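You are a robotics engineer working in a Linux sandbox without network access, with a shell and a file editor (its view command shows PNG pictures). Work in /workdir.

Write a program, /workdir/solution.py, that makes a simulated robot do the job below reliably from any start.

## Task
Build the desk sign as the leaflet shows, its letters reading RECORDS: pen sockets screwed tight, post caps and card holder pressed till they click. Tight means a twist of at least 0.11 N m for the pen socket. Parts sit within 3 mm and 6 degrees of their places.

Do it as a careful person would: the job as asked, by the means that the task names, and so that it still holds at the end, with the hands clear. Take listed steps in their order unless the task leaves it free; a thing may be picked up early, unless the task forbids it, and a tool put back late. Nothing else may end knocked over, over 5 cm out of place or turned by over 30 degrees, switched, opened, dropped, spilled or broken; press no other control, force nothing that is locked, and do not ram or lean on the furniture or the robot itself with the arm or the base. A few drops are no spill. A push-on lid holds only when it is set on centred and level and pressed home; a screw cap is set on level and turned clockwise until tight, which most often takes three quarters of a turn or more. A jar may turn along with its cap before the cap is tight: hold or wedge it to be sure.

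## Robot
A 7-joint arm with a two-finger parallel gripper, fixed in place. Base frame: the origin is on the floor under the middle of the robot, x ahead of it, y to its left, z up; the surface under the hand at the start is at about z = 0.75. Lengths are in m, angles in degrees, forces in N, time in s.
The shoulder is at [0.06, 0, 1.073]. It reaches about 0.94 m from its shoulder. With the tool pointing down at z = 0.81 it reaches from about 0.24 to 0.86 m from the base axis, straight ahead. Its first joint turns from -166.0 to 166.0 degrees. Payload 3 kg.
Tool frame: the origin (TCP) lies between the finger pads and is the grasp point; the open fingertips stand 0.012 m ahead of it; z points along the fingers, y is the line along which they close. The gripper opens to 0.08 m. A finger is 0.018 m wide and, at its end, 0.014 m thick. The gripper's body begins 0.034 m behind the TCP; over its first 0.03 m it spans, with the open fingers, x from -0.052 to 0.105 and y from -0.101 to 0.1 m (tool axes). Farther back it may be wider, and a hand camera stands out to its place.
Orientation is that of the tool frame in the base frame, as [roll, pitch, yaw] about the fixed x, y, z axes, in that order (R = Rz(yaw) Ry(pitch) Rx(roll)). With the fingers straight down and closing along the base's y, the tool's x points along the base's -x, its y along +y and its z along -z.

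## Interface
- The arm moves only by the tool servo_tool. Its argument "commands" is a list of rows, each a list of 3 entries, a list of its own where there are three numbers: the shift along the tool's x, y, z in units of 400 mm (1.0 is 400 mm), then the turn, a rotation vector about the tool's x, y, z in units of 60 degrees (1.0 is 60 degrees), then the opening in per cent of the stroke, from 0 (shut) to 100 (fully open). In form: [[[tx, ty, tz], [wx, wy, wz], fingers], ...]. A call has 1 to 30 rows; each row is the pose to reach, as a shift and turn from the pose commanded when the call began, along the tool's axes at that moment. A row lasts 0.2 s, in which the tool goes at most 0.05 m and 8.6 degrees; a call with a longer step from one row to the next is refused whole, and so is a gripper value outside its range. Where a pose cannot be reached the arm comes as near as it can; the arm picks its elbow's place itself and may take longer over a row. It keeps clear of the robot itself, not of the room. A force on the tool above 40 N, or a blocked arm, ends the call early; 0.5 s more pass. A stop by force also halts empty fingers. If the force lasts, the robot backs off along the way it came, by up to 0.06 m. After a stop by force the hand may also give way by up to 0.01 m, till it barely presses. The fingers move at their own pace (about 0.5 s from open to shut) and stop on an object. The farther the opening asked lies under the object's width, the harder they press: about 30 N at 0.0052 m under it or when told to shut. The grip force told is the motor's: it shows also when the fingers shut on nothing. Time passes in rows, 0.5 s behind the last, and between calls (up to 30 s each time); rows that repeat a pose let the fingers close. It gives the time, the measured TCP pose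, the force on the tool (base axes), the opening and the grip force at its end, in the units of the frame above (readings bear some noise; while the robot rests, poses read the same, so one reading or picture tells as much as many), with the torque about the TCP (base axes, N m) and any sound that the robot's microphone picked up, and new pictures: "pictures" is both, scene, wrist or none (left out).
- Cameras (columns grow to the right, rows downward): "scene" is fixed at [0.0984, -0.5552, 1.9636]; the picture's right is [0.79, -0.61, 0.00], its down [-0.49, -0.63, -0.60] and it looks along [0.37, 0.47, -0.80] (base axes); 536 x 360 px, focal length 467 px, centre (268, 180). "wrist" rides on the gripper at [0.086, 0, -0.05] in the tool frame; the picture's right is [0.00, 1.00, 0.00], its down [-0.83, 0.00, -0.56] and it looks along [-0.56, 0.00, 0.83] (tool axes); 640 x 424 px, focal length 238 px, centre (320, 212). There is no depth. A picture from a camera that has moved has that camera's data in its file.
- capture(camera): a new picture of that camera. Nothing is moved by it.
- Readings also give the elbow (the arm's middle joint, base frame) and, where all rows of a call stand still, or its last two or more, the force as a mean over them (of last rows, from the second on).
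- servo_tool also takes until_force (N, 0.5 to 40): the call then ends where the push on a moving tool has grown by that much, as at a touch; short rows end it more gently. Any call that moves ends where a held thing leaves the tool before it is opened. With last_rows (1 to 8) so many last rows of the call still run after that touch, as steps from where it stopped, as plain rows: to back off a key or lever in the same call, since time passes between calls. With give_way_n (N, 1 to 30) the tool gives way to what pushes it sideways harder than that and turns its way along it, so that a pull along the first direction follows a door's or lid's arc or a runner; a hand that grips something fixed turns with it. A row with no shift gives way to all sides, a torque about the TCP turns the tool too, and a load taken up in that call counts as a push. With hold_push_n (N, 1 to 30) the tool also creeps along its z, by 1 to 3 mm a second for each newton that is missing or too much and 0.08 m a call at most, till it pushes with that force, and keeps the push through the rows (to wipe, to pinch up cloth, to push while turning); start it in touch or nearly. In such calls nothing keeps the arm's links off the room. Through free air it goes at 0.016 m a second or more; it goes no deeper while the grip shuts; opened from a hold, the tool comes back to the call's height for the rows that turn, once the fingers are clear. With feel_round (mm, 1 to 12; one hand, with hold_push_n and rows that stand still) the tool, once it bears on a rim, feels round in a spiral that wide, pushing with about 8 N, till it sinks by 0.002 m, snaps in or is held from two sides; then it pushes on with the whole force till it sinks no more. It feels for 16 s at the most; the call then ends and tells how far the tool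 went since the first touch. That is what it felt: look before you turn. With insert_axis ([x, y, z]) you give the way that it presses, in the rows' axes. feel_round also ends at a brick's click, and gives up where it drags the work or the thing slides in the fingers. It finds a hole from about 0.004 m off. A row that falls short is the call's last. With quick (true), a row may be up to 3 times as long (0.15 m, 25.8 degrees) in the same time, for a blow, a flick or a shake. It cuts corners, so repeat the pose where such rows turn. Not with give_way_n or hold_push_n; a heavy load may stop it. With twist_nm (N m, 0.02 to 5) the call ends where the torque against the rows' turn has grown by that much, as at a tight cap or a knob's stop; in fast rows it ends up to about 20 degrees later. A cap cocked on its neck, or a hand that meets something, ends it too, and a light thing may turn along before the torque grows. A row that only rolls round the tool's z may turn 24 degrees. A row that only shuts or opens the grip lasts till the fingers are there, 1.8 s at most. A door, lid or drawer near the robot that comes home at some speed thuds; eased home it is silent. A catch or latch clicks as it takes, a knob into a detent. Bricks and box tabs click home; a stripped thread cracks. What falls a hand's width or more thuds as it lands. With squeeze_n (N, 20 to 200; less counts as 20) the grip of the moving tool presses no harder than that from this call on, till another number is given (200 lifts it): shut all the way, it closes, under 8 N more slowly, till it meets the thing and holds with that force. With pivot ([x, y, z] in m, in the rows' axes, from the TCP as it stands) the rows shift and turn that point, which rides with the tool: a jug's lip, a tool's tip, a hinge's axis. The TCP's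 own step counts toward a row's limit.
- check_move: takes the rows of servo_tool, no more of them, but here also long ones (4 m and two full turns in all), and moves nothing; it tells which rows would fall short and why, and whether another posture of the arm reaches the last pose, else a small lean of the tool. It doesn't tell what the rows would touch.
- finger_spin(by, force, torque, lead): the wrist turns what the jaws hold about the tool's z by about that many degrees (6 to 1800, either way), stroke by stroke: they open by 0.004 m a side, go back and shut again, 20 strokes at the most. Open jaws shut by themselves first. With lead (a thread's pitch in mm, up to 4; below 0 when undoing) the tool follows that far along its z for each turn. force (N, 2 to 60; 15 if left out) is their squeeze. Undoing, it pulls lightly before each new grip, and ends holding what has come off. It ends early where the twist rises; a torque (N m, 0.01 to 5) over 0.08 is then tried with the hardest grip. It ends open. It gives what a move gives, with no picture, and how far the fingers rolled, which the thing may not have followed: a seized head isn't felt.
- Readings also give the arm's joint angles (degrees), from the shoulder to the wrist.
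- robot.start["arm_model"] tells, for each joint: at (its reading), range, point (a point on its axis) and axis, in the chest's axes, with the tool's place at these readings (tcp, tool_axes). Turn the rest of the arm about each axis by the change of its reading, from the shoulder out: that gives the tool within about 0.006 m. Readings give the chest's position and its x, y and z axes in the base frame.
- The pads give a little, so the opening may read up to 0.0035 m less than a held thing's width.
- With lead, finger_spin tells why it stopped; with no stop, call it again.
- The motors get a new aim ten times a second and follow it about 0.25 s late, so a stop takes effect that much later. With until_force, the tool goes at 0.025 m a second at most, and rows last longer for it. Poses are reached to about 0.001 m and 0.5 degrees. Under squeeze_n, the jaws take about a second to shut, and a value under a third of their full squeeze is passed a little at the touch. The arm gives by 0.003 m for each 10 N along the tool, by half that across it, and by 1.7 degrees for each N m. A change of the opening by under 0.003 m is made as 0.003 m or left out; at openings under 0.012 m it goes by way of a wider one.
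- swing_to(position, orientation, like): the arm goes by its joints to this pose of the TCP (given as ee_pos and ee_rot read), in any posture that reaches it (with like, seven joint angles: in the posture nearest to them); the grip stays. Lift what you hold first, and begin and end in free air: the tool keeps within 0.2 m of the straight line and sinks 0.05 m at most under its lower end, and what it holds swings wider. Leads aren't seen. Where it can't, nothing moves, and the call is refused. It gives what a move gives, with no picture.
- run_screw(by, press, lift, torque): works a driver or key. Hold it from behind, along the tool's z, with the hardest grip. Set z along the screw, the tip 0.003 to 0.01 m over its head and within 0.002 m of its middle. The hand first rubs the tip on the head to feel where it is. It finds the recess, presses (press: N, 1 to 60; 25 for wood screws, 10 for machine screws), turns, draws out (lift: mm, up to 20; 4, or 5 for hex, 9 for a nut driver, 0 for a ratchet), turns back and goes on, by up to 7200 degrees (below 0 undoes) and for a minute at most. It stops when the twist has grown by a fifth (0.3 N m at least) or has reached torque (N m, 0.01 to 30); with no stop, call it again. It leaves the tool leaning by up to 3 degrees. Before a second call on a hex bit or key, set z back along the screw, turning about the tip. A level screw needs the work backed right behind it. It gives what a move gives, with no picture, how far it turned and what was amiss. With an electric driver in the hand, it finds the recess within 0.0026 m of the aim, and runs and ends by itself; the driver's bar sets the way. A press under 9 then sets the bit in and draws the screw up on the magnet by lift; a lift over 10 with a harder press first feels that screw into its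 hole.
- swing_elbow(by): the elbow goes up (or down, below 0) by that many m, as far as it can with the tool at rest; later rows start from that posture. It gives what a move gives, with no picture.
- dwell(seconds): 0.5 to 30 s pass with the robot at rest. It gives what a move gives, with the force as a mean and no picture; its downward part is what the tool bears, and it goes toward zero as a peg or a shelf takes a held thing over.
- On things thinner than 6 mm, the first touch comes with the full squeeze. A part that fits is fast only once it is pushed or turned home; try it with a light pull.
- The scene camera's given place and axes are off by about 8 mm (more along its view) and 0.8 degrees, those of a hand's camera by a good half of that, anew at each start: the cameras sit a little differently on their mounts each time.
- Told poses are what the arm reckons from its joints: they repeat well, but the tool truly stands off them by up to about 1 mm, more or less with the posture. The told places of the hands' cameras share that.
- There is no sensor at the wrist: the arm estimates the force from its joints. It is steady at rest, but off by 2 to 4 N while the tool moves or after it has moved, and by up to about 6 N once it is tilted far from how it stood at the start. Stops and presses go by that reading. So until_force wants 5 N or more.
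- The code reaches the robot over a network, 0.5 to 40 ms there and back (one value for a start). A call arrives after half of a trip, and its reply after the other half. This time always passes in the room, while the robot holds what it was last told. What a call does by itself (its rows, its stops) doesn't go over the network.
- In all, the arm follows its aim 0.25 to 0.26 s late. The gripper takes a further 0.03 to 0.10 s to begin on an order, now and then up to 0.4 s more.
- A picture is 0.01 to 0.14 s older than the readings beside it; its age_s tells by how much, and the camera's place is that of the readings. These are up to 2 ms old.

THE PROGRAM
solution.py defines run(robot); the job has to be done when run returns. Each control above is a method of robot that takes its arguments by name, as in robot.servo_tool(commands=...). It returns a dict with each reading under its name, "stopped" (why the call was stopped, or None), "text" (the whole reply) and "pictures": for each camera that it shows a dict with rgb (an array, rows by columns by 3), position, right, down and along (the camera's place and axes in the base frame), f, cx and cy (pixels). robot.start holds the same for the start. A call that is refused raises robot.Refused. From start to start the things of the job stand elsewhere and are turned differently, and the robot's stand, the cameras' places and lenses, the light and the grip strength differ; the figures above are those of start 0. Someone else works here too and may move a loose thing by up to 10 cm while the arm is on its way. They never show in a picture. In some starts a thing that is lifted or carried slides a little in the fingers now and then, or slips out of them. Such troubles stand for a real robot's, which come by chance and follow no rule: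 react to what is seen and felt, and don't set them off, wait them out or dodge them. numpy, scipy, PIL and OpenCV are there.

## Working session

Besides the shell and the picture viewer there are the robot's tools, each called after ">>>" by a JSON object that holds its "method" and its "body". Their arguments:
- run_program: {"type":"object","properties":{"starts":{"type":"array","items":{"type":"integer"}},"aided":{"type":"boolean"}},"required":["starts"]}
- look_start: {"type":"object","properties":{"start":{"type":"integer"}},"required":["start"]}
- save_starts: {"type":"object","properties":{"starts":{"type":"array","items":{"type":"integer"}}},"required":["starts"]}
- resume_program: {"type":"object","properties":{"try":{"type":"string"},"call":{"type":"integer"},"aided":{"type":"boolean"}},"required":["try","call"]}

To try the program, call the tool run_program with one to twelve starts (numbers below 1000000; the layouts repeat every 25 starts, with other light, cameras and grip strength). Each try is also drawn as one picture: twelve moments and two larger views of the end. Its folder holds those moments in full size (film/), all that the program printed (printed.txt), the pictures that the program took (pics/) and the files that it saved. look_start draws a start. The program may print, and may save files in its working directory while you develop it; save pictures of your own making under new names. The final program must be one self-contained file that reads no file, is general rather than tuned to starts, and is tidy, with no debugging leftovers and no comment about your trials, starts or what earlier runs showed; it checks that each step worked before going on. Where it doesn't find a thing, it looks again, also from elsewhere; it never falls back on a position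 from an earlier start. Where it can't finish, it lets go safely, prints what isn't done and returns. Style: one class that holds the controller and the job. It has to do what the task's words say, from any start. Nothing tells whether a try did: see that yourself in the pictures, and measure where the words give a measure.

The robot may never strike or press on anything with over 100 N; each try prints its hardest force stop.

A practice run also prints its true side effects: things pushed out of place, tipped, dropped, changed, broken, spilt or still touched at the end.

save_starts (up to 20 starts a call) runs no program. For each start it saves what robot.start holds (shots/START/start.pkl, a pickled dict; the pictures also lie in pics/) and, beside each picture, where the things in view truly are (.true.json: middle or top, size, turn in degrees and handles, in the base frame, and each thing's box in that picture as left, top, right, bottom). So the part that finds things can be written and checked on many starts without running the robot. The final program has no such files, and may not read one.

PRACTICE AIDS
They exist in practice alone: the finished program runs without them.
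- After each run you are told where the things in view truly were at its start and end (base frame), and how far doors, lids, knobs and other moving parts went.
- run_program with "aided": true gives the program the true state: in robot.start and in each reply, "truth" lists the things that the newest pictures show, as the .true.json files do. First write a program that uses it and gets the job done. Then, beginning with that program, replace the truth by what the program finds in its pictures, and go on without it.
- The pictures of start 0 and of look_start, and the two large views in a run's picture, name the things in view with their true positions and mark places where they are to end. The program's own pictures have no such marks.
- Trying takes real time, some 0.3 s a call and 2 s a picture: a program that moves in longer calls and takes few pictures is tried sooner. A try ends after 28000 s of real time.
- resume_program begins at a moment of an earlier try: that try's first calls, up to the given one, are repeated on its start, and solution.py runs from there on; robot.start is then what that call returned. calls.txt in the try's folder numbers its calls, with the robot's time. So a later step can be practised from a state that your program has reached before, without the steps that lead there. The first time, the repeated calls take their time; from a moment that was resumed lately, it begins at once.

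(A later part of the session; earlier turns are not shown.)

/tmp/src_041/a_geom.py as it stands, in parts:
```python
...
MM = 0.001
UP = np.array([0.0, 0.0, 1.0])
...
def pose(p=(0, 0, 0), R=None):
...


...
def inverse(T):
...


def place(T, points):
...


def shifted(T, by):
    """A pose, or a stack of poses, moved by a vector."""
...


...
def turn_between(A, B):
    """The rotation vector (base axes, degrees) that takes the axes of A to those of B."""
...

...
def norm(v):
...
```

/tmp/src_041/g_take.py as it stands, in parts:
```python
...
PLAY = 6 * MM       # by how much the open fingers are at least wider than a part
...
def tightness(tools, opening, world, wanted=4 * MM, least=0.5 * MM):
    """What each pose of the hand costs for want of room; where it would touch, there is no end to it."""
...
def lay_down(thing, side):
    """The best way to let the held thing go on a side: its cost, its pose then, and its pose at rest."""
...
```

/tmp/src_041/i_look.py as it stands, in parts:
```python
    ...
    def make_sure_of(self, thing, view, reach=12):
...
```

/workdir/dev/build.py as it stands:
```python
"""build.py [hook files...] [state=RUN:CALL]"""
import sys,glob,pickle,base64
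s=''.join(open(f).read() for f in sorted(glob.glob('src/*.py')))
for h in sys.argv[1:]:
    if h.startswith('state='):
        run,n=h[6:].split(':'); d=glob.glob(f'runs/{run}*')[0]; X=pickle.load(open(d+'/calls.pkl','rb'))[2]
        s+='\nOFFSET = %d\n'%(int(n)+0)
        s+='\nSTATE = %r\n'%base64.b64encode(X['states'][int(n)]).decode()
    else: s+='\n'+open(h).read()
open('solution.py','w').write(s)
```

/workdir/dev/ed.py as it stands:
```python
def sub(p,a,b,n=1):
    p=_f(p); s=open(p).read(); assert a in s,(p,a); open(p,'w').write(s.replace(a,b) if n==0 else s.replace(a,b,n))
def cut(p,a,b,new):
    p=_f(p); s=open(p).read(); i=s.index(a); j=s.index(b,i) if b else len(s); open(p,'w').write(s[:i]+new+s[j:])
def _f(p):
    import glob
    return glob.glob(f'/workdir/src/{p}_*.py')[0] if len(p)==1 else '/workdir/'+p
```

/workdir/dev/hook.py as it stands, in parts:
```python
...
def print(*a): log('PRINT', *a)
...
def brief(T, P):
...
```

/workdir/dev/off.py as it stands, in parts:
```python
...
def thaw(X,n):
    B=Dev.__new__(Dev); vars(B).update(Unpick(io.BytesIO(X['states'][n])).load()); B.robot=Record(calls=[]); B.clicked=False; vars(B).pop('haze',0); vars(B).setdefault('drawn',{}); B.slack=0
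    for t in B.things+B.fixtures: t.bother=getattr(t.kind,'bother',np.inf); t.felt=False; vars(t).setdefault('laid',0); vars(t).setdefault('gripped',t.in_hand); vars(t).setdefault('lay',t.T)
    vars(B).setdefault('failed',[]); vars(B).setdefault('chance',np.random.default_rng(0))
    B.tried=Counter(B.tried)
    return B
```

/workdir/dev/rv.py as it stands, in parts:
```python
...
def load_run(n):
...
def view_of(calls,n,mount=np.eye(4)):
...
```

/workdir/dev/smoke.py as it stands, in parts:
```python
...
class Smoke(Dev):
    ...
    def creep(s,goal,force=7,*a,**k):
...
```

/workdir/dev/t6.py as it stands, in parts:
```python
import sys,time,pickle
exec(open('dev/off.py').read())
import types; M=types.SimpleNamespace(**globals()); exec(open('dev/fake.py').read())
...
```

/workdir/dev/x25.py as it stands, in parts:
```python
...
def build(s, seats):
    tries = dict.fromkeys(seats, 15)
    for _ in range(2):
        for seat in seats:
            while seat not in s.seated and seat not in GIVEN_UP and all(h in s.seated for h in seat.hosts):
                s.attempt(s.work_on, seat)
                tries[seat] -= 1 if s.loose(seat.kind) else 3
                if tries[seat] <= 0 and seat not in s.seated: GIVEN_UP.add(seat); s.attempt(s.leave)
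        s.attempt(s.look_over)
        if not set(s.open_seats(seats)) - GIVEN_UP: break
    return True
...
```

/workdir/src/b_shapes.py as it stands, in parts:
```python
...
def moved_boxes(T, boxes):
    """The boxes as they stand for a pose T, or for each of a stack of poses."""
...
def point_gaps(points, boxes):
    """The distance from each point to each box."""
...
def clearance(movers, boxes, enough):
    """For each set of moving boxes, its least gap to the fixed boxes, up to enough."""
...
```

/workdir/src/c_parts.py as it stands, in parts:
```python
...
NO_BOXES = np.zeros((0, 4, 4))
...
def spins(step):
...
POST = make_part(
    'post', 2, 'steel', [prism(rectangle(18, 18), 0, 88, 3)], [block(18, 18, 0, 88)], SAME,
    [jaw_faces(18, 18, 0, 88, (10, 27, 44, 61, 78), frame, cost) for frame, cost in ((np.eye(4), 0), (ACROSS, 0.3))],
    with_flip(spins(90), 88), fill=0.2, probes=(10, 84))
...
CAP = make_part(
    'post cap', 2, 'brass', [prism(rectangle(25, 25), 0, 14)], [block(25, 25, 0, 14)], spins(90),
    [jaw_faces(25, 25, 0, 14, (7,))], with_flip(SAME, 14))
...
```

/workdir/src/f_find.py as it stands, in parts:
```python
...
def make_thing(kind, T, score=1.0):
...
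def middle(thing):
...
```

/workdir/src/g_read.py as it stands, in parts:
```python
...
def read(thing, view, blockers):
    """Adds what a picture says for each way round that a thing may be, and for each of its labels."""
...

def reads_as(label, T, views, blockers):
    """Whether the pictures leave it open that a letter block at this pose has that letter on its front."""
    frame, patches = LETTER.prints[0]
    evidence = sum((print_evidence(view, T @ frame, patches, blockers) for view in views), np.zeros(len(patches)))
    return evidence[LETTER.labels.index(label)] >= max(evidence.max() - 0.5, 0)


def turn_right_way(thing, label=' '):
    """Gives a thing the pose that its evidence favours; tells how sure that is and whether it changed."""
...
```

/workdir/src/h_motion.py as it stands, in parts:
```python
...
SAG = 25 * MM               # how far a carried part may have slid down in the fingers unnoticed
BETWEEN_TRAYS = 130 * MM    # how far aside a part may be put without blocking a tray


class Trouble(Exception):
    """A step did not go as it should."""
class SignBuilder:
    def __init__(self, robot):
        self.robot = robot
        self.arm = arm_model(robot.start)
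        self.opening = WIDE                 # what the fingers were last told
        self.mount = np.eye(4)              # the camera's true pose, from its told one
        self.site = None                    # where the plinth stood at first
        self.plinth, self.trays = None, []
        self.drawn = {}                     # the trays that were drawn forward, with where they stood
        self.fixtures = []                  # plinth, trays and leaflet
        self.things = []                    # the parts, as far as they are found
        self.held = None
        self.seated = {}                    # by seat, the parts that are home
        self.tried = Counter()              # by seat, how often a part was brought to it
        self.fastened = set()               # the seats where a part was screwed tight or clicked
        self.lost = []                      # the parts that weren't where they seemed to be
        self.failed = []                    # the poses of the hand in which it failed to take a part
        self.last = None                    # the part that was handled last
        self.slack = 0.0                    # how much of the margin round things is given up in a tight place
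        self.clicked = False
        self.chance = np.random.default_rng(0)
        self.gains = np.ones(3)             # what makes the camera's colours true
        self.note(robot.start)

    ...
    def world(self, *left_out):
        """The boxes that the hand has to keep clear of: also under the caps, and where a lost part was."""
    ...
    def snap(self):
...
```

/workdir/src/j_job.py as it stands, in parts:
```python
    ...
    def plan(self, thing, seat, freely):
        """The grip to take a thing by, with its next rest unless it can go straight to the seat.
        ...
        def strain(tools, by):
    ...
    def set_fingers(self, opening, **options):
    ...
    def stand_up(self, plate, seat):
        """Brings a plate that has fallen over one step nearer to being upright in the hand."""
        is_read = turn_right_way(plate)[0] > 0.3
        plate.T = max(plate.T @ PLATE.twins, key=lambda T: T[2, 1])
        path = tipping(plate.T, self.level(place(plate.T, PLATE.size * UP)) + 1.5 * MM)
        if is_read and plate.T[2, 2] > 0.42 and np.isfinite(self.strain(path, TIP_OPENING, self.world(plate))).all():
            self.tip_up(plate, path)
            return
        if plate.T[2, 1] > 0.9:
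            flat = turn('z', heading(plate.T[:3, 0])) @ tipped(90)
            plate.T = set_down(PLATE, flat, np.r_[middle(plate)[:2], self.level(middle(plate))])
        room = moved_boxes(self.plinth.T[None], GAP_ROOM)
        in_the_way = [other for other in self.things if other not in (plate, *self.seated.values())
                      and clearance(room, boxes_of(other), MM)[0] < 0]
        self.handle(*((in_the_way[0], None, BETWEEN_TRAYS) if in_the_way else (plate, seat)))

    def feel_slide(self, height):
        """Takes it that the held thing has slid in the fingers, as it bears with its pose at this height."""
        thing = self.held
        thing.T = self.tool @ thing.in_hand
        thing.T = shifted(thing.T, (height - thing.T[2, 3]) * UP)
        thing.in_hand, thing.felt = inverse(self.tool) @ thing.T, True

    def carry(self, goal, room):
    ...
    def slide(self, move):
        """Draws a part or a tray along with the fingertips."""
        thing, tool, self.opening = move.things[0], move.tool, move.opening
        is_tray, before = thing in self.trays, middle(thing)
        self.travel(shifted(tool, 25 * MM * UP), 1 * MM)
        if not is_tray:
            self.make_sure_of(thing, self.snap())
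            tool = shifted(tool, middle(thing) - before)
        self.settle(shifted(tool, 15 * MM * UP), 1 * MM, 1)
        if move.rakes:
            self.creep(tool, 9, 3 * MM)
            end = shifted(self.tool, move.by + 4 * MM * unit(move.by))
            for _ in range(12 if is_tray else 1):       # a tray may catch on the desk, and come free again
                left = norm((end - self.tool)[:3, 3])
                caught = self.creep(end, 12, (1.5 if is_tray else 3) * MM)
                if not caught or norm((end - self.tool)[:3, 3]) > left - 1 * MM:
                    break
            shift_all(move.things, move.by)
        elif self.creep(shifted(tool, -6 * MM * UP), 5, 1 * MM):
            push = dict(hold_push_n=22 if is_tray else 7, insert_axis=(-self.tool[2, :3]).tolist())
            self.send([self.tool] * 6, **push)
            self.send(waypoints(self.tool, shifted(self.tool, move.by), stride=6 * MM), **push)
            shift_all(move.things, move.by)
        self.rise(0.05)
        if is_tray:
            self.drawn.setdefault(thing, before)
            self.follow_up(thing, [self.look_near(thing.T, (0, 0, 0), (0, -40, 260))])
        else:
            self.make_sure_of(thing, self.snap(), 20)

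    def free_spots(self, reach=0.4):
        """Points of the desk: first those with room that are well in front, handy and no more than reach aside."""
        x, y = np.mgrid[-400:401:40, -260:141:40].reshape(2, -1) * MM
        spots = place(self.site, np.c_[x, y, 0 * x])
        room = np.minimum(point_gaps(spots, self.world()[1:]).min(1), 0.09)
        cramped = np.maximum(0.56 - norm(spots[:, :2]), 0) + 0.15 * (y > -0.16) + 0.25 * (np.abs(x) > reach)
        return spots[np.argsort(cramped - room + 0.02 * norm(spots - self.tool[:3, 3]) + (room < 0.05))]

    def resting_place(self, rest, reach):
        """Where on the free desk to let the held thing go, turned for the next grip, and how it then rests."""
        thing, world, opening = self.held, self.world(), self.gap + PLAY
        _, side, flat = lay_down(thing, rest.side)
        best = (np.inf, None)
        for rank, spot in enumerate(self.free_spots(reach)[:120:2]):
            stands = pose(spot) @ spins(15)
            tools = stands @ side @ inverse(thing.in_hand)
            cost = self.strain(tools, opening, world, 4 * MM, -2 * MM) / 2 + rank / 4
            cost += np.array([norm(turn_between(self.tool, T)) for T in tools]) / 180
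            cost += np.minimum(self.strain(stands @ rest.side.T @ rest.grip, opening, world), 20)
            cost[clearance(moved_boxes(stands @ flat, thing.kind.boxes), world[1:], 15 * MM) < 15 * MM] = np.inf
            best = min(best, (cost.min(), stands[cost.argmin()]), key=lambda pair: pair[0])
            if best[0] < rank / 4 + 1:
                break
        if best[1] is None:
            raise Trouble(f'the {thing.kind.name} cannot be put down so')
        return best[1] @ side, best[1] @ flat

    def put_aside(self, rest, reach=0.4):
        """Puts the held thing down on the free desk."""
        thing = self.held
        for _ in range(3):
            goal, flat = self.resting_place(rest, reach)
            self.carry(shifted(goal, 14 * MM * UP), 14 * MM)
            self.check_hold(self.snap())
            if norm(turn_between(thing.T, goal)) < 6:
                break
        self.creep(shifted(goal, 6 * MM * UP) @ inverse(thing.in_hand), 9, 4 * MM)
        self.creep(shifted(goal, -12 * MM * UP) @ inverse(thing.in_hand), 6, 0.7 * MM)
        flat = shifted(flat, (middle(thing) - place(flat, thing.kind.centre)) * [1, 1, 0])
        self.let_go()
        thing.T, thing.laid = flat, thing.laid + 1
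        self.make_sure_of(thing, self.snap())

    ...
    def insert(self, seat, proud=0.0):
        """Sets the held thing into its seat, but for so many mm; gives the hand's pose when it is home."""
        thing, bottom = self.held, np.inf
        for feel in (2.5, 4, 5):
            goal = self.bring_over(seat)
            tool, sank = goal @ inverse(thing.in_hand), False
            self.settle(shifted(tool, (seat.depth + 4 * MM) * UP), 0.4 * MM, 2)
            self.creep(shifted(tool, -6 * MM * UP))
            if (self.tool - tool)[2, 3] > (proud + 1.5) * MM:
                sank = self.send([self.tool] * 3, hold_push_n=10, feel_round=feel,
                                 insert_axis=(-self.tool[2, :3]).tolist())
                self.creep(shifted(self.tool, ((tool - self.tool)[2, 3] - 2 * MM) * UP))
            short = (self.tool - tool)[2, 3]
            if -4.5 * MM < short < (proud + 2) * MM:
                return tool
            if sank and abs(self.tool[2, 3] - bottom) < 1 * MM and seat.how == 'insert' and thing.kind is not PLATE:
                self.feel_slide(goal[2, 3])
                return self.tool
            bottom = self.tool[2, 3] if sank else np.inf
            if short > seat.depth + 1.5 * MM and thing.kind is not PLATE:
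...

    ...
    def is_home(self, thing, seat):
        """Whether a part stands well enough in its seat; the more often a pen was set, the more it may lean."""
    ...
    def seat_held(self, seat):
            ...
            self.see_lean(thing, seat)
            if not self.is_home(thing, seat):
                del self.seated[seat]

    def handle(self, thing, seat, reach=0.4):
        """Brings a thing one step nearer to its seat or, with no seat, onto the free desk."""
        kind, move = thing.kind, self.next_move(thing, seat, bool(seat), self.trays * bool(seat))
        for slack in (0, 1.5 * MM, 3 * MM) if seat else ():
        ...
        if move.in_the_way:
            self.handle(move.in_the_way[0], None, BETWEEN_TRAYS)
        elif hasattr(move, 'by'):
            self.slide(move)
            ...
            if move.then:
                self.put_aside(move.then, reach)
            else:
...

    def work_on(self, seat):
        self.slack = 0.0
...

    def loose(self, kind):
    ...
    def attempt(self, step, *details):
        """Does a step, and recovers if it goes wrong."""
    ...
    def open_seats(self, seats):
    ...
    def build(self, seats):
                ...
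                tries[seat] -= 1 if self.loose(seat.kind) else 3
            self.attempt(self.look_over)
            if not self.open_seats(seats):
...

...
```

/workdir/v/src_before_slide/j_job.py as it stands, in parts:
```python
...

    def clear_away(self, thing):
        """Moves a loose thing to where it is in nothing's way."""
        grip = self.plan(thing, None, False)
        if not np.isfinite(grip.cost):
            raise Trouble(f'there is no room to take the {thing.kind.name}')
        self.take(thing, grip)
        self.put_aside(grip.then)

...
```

View /workdir/v/b.png

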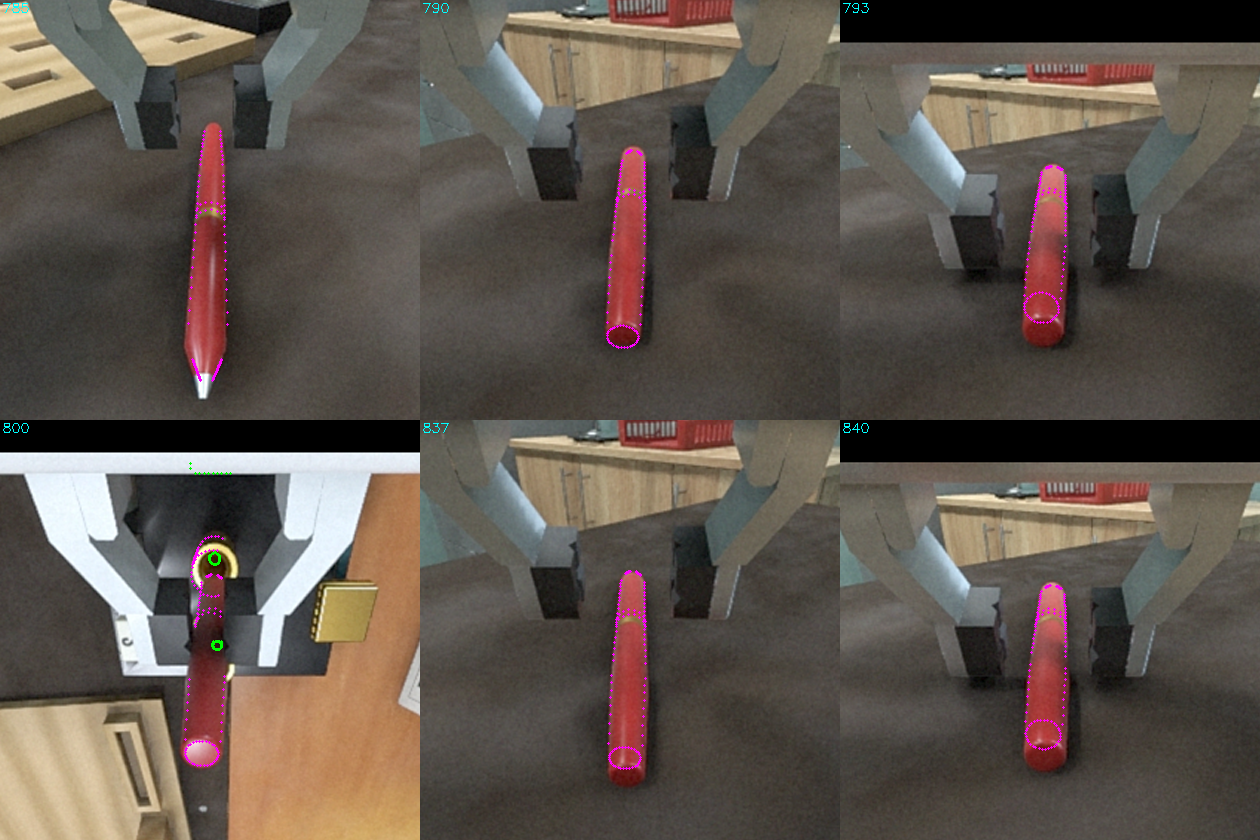

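View /workdir/v/a.png

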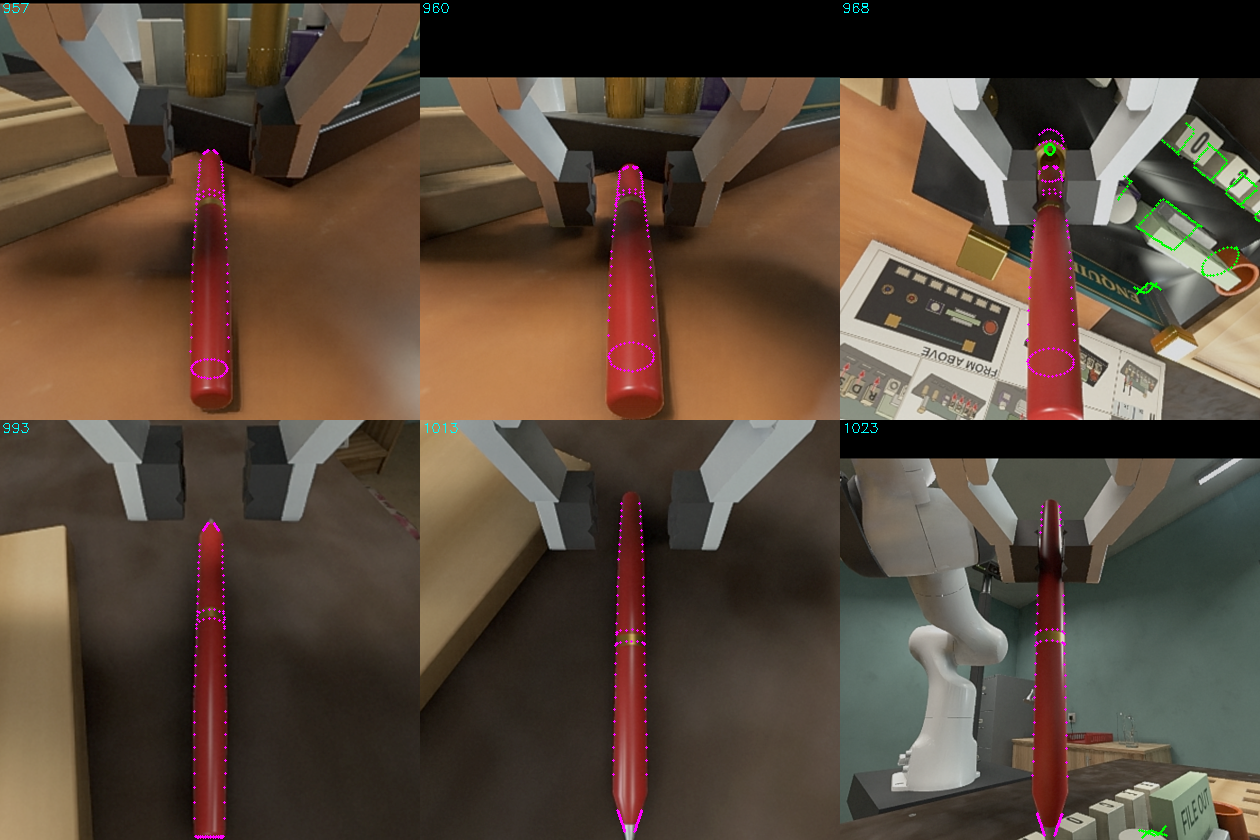

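```bash
cd /workdir && python - <<'E'
exec(open('dev/ed.py').read())
sub('src/g_read.py','''def reads_as(''','''def unsettle(thing):
    """A post may roll a quarter turn and look much the same: what was read of it before then counts little."""
    if thing.kind is POST:
        thing.evidence = np.maximum(thing.evidence - thing.evidence.max(), -0.25)


def reads_as(''')
sub('j','''        thing.T = self.tool @ thing.in_hand
        self.set_fingers(self.gap + PLAY + 1.5 * MM)
''','''        thing.T = self.tool @ thing.in_hand
        unsettle(thing)
        self.set_fingers(self.gap + PLAY + 1.5 * MM)
''')
sub('j','''        else:
            self.make_sure_of(thing, self.snap(), 20)
''','''        else:
            unsettle(thing)
            self.make_sure_of(thing, self.snap(), 20)
''')
sub('j','''            if not self.is_home(thing, seat):
                del self.seated[seat]
''','''            if not self.is_home(thing, seat):
                del self.seated[seat]
        elif thing.kind is POST and turn_right_way(thing)[1]:
            del self.seated[seat]
            raise Trouble(f'the {POST.name} stands the wrong way round')
''')
sub('j','''        thing, bottom = self.held, np.inf
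''','''        thing, bottom = self.held, np.inf
        beyond = (20 if thing.kind.wobble > 1 else 6) * MM      # it is hard to see where along a pen the hand is
''')
sub('j',"            self.creep(shifted(tool, -6 * MM * UP))\n            if (self.tool","            self.creep(shifted(tool, -beyond * UP))\n            if (self.tool")
sub('j',"            if -4.5 * MM < short <","            if 1.5 * MM - beyond < short <")
cut('j',"        tries = dict.fromkeys(seats, 15)","            self.attempt(self.look_over)","""        tries = Counter()
        for _ in range(3):
            while self.open_seats(seats):
                seat = self.open_seats(seats)[0]
                if tries[seat] == MOST_TRIES:
                    return False
                tries[seat] += 1
                self.attempt(self.work_on, seat)
""")
sub('h',"BETWEEN_TRAYS = 130 * MM    # how far aside a part may be put without blocking a tray\n","BETWEEN_TRAYS = 130 * MM    # how far aside a part may be put without blocking a tray\nMOST_TRIES = 24             # the steps that may go into one seat, clearing and searching included\n")
sub('h',"        self.last = None ","        self.cleared = np.zeros((0, 3))     # the places where a part was in the way\n        self.last = None ")
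cut('j',"    def free_spots(","    def resting_place(",'''    def free_spots(self, clearing=False):
        """Points of the desk: first those with room that are well in front, handy and in nothing's way."""
        x, y = np.mgrid[-400:401:40, -260:141:40].reshape(2, -1) * MM
        spots = place(self.site, np.c_[x, y, 0 * x])
        room = np.minimum(point_gaps(spots, self.world()[1:]).min(1), 0.09)
        cramped = np.maximum(0.56 - norm(spots[:, :2]), 0) + 0.15 * (y > -0.16)
        if clearing:
            cramped += 0.25 * (np.abs(x) > BETWEEN_TRAYS) + (norm(spots[:, None] - self.cleared) < 0.12).any(1)
        return spots[np.argsort(cramped - room + 0.02 * norm(spots - self.tool[:3, 3]) + (room < 0.05))]

''')
sub('j',"def resting_place(self, rest, reach):","def resting_place(self, rest, clearing):")
sub('j',"enumerate(self.free_spots(reach)[:120:2])","enumerate(self.free_spots(clearing)[:120:2])")
sub('j',"            cost += np.minimum(self.strain(stands @ rest.side.T @ rest.grip, opening, world), 20)\n","            cost += np.minimum(self.strain(stands @ rest.side.T @ rest.grip, opening, world), 2 if clearing else 20)\n")
sub('j',"def put_aside(self, rest, reach=0.4):","def put_aside(self, rest, clearing=False):")
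sub('j',"self.resting_place(rest, reach)","self.resting_place(rest, clearing)")
sub('j',"def handle(self, thing, seat, reach=0.4):","def handle(self, thing, seat, clearing=False):")
sub('j',"self.put_aside(move.then, reach)","self.put_aside(move.then, clearing)")
sub('j',"            self.handle(move.in_the_way[0], None, BETWEEN_TRAYS)\n","            self.clear_away(move.in_the_way[0])\n")
sub('j',"        self.handle(*((in_the_way[0], None, BETWEEN_TRAYS) if in_the_way else (plate, seat)))\n","        if in_the_way:\n            self.clear_away(in_the_way[0])\n        else:\n            self.handle(plate, seat)\n")
sub('j',"    def work_on(self, seat):",'''    def clear_away(self, thing):
        """Moves a part that is in the way to where none has been in the way yet."""
        self.cleared = np.vstack([self.cleared, middle(thing)])
        self.handle(thing, None, True)

    def work_on(self, seat):''')
sub('dev/off.py',"vars(B).setdefault('failed',[]);","vars(B).setdefault('failed',[]); vars(B).setdefault('cleared',np.zeros((0,3)));")
sub('dev/x25.py',"tries = dict.fromkeys(seats, 15)","tries = dict.fromkeys(seats, 24)")
sub('dev/x25.py',"tries[seat] -= 1 if s.loose(seat.kind) else 3","tries[seat] -= 1 if s.loose(seat.kind) else 2")
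E
cat > /tmp/q4.py <<'E'
exec(open('dev/off.py').read())
start,calls,X=load_run('043_start164')
B=thaw(X,285)
cap=min([t for t in B.things if t.kind is CAP],key=lambda t:place(inverse(B.site),middle(t))[1])
g=B.plan(cap,None,False); B.tool=cap.T@g.T; cap.in_hand=inverse(g.T); B.held=cap; B.gap=.025
for cl in ([],[middle(cap)]):
    B.cleared=np.reshape(cl,(-1,3))
    print(brief(B.resting_place(g.then,True)[0],B.site))
E
OMP_NUM_THREADS=1 python /tmp/q4.py 2>&1 | tail; cat src/g_take.py | sed -n 1,140p
```

```text
(-400.0 -220.0 -0.0 | -0.0 -0.0 119.7)
(400.0 -220.0 -0.0 | -0.0 -0.0 119.7)

# ---------------------------------------------------------------- grips

PLAY = 6 * MM       # by how much the open fingers are at least wider than a part
REGRIP = 3.0        # what it costs to put a part down and take it anew
SLIDE = 5.0         # what it costs to slide a part or a tray to where there is more room
ASKEW = 6.0         # what a grip costs more that isn't square to the part
PAD = np.array([(x, 0, z) for x in (-7.2, -3.6, 0, 3.6, 7.2) for z in (-6, -2, 2, 6, 10)]) * MM


def grips(kind):
    """The ways to hold a part: the tool's poses in its frame (by twin and grip), widths and costs."""
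    if 'grips' not in kind.cache:
        found = []
        for face in kind.faces:
            halves = (inverse(face.frame) @ kind.twins @ face.frame)[:, 1, 1]
            flips = (0,) if halves.min() < -0.99 else (0, 180)
            for height, back, angle, flip in itertools.product(face.heights, (0, 4, 8, 12), range(0, 360, 15), flips):
                T = at(z=height) @ turn('y', angle) @ turn('z', flip) @ at(z=-back)
                x, _, z = place(T, PAD).T / MM
                touching = (np.abs(x) < face.breadth / 2) & (z > face.low) & (z < face.high)
                share, T = touching.mean() / min(face.breadth / 14, 1), face.frame @ T
                if share > 0.35:
                    lever = norm(T[:3, 3] - kind.centre) / 0.05
                    cost = face.cost + 3 * max(1 - share, 0) ** 2 + lever ** 2 + back / 100
                    found.append((T, face.width, cost, PAD[touching].mean(0)))
        T, width, cost, touch = map(np.array, zip(*found))
        free = clearance(moved_boxes(T, HAND_BODY), kind.boxes, 5 * MM) >= 5 * MM
        kind.cache['grips'] = Record(T=kind.twins[:, None] @ T[free], width=width[free], cost=cost[free],
                                     touch=touch[free])
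    return kind.cache['grips']


def tilt_of(tools):
    return np.degrees(np.arccos(np.clip(-tools[..., 2, 2], -1, 1)))


def slant_cost(tools, most_tilt=65, most_lean=0.05):
    """What it costs that the fingers don't point down and don't close level."""
    tilt, lean = tilt_of(tools), np.abs(tools[..., 2, 1])
    return np.where((tilt < most_tilt) & (lean < lean.min() + most_lean), (tilt / 45) ** 2 + 10 * lean ** 2, np.inf)


def way_out(tools):
    """The direction, as near to up as may be, in which the open fingers slide off a part."""
    return unit(UP - tools[..., 2:3, 1] * tools[..., :3, 1])


def tightness(tools, opening, world, wanted=4 * MM, least=0.5 * MM):
    """What each pose of the hand costs for want of room; where it would touch, there is no end to it."""
    cost, roomy = np.full(len(tools), np.inf), wanted + 11 * MM
    fingers = clearance(moved_boxes(tools, finger_boxes(opening)), world, wanted)
    free = np.flatnonzero(fingers > least)
    body = clearance(moved_boxes(tools[free], HAND_BODY), world, roomy)
    leaning = np.abs(tools[free, 2, 1]) > 0.05
    for back in (0.015, 0.03, 0.05):
        higher = tools[free[leaning]]
        higher[:, :3, 3] += back * way_out(higher)
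        body[leaning] = np.minimum(body[leaning], clearance(moved_boxes(higher, HAND_BODY), world, roomy))
    cramped = 4 * (1 - fingers[free] / wanted) ** 2 + 4 * (1 - body / roomy) ** 2
    cost[free] = np.where(body > least + MM, cramped, np.inf)
    return cost


def steady_sides(kind):
    """The sides on which a part rests safely, with what each grip costs to take it from there and to put it there.

    To be put there it may also be let go at a lean, from which it drops flat.
    """
    if 'sides' not in kind.cache:
        kind.cache['sides'] = []
        for side in SIDES:
            size = np.ptp(corners(moved_boxes(side, kind.boxes)), axis=0)
            if min(size[:2]) > 0.13 * size[2]:
                leans = [('x', 0)] + [(axis, angle) for axis, foot in zip('yx', size) for angle in (15, -15, 30, -30)
                                      if abs(angle) < 0.55 * heading([size[2], foot])]
                poses = np.array([set_down(kind, turn(*lean) @ side, np.zeros(3)) for lean in leans])
                risks = np.array([abs(angle) / 8 for _, angle in leans])
                tools = poses[:, None, None] @ grips(kind).T
                cost = slant_cost(tools) + risks[:, None, None]
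                cost[np.isfinite(cost)] += tightness(tools[np.isfinite(cost)], WIDE / 2, SURROUNDINGS[:1])
                kind.cache['sides'].append(Record(T=poses[0], poses=poses, risks=risks,
                                                  take=cost[0], put=cost.min((0, 1))))
    return kind.cache['sides']


def ways_home(kind, seating, direct):
    """For each grip, what it costs from there to the seat and the rest on the way, if one is needed.

    A rest is a side to lay the part on, with the next grip and the cost from there. All are given, too.
    """
    options = grips(kind)
    to_go, then = seating + options.cost, np.full(len(seating), None)
    for last in (False, False, False, True):
        again = [side.take + to_go for side in steady_sides(kind)]
        stops = [Record(side=side, grip=options.T.reshape(-1, 4, 4)[cost.argmin()], cost=REGRIP + cost.min())
                 for side, cost in zip(steady_sides(kind), again)]
        if last and not direct:
            to_go = np.full(len(seating), np.inf)
        for stop in stops:
            total = options.cost + stop.side.put + stop.cost
            then[total < to_go] = stop
            to_go = np.minimum(to_go, total)
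    return to_go, then, stops


def lay_down(thing, side):
    """The best way to let the held thing go on a side: its cost, its pose then, and its pose at rest."""
    poses = side.poses[:, None] @ thing.kind.twins
    tools = (poses @ inverse(thing.in_hand)).reshape(-1, 4, 4)
    cost = (tilt_of(tools) / 45) ** 2 + 30 * tools[:, 2, 1] ** 2 + np.repeat(side.risks, poses.shape[1])
    cost += np.minimum(tightness(tools, WIDE / 2, SURROUNDINGS[:1], least=-2 * MM), 50)
    lean, twin = np.unravel_index(cost.argmin(), poses.shape[:2])
    return cost.min(), poses[lean, twin], poses[0, twin]


def rough_grips(thing, count=25000):
    """Grips that are askew to a loose thing, which turns into them or is caught by its corners.

    Gives the hand's poses, the openings and the costs.
    """
    options, chance = grips(thing.kind), np.random.default_rng(0)
    tools = thing.T @ options.T
    cost = slant_cost(tools, 65, 0.4) + options.cost
    odds = np.exp(-cost.ravel() / 3)
    twin, grip = np.unravel_index(chance.choice(odds.size, count, p=odds / odds.sum()), cost.shape)
    tools = tools[twin, grip]
    pivot = tools[:, :3, 3] + np.einsum('nij,nj->ni', tools[:, :3, :3], options.touch[grip])
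    lever = norm((pivot - middle(thing))[:, :2])
    skew, tilt, lean, sink = chance.uniform(-1, 1, (4, count, 1))
    skew = np.radians(skew * (50 - 0.5 * lever[:, None] / MM))
    R = (Rotation.from_rotvec(skew * UP)
         * Rotation.from_rotvec(0.13 * tilt * tools[:, :3, 1] + 0.1 * lean * tools[:, :3, 0]))
    tools[:, :3, 3] = pivot + R.apply(tools[:, :3, 3] - pivot + 2 * MM * sink * tools[:, :3, 2])
    tools[:, :3, :3] = R.as_matrix() @ tools[:, :3, :3]
    skew, foot = np.abs(skew[:, 0]), (22 + 25 * np.sin(np.radians(tilt_of(tools)))) * MM
    ends = corners(boxes_of(thing)) - tools[:, None, :3, 3]
    whole = 2 * np.abs(np.einsum('nkj,nj->nk', ends, tools[:, :3, 1])).max(1)
    opening = np.minimum(whole, (options.width[grip] + foot * np.sin(skew)) / np.cos(skew)) + PLAY
    some = opening < WIDE
```

```bash
cd /workdir && cat >> /tmp/q4.py <<'E'
B.cleared=np.zeros((0,3)); self=B; thing=cap; rest=g.then
world,opening=self.world(),self.gap+PLAY
_,side,flat=lay_down(thing,rest.side)
print(brief(B.tool,B.site), B.joints)
for rank,spot in enumerate(self.free_spots(True)[:30:2]):
    stands=pose(spot)@spins(15); tools=stands@side@inverse(thing.in_hand)
    a=self.strain(tools,opening,world,4*MM,-2*MM)/2; b=np.array([norm(turn_between(self.tool,T)) for T in tools])/180
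    c=self.strain(stands@rest.side.T@rest.grip,opening,world); d=clearance(moved_boxes(stands@flat,thing.kind.boxes),world[1:],15*MM)
    print(rank,(place(inverse(B.site),spot)/MM).round(),a.min().round(2),c.min().round(2),d.min().round(4),(a+b+np.minimum(c,2)).min().round(2), tightness(tools,opening,world,4*MM,-2*MM).min().round(2))
E
OMP_NUM_THREADS=1 python /tmp/q4.py 2>&1 | tail -16
```

```text
(-400.4 -219.4 19.0 | 180.0 -0.0 120.1) [-10.1  14.5  -1.7 141.8 -28.   32.1 -46.4]
0 [-120. -180.   -0.] inf inf 0.015 inf 0.0
1 [ -40. -180.   -0.] inf inf 0.015 inf 0.0
2 [  40. -180.   -0.] inf inf 0.015 inf 0.0
3 [ -80. -220.    0.] inf inf 0.015 inf 0.0
4 [  40. -220.    0.] inf inf 0.015 inf 0.0
5 [  80. -220.    0.] inf inf 0.015 inf 0.0
6 [-120. -260.    0.] inf inf 0.015 inf 0.0
7 [ -80. -260.    0.] inf inf 0.015 inf 0.0
8 [ -40. -260.    0.] inf inf 0.015 inf 0.0
9 [  -0. -260.    0.] inf inf 0.015 inf 0.0
10 [ -80. -140.   -0.] 0.49 1.47 0.015 1.96 0.0
11 [-400. -220.   -0.] 0.04 0.53 0.015 0.57 0.0
12 [   0. -140.   -0.] 0.55 1.6 0.015 2.4 0.0
13 [-400. -260.   -0.] 0.12 0.68 0.015 0.8 0.0
14 [-360. -180.    0.] 0.04 0.53 0.015 0.58 0.0
```

```bash
cd /workdir && cat > /tmp/q5.py <<'E'
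exec(open('dev/off.py').read())
for run,ns in (('043_start156',[224,234,237,243,248,252,260,265,268,271,278,284]),('043_start159',[415,419,422,428,433,437,440,447,452,455,458,468,475])):
    start,calls,X=load_run(run); print(run)
    for n in ns[-3:]:
        T=next(t[2] for t in X['trace'] if t[0]==n and t[1]=='post'); v=view_of(calls,n,X['mount'])
        th=make_thing(POST,T); th.evidence[0]=9; unsettle(th); read(th,v,NO_BOXES); print(n,brief(T,X['plinth']),th.evidence[:,0].round(1),turn_right_way(th))
E
OMP_NUM_THREADS=1 python /tmp/q5.py; awk 'length>120{print FILENAME": "FNR}' src/*.py; (OMP_NUM_THREADS=1 python dev/smoke.py 3 14 2>&1 | tail -4) & (OMP_NUM_THREADS=1 python dev/smoke.py 7 21 2>&1 | tail -4); wait
```

```text
043_start156
271 (-400.5 -220.3 -0.0 | -0.0 -0.0 -109.8) [ 0.9 -0.3  0.2  1.4 -1.  -1.8 -1.5 -0.7] (np.float64(0.5165891629320631), np.True_)
278 (91.5 56.2 38.5 | -0.1 -1.7 179.5) [ 0.7 -0.2 -0.3  0.5 -1.  -1.8 -2.  -1.3] (np.float64(0.2756647570826751), np.False_)
284 (93.6 56.0 8.0 | 0.0 0.0 178.8) [-0.1 -1.9 -1.1  1.5 -1.  -1.5 -1.8 -1.3] (np.float64(1.5799793180531736), np.True_)
043_start159
458 (-401.7 -220.1 -0.0 | 0.0 0.0 131.8) [ 0.3 -0.3  0.4  0.9 -1.7 -1.8 -1.  -0.9] (np.float64(0.432406990002397), np.True_)
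468 (90.6 57.4 39.2 | -0.4 -1.1 -179.6) [ 0.9  0.1  0.9  1.5 -1.6 -1.8 -1.  -0.8] (np.float64(0.5220954675475974), np.True_)
475 (90.8 57.2 8.0 | 0.0 -0.0 179.7) [-0.3 -1.5 -0.2  1.7 -1.5 -1.5 -1.  -1.1] (np.float64(1.8026338727535343), np.True_)
7 26 takes 1 slides, 719 s moving, cpu 39: the sign is built
21 28 takes 2 slides, 810 s moving, cpu 31: the sign is built
3 26 takes 0 slides, 734 s moving, cpu 40: the sign is built
14 26 takes 0 slides, 720 s moving, cpu 34: the sign is built
```

```bash
cd /workdir && rm -rf /tmp/src_044 && cp -r src /tmp/src_044 && python dev/build.py dev/hook.py dev/x25.py && df -h /workdir | tail -1 && du -sh runs
```

```text
/dev/vda        252G  4.8G   77G   6% /
3.2G	runs
```

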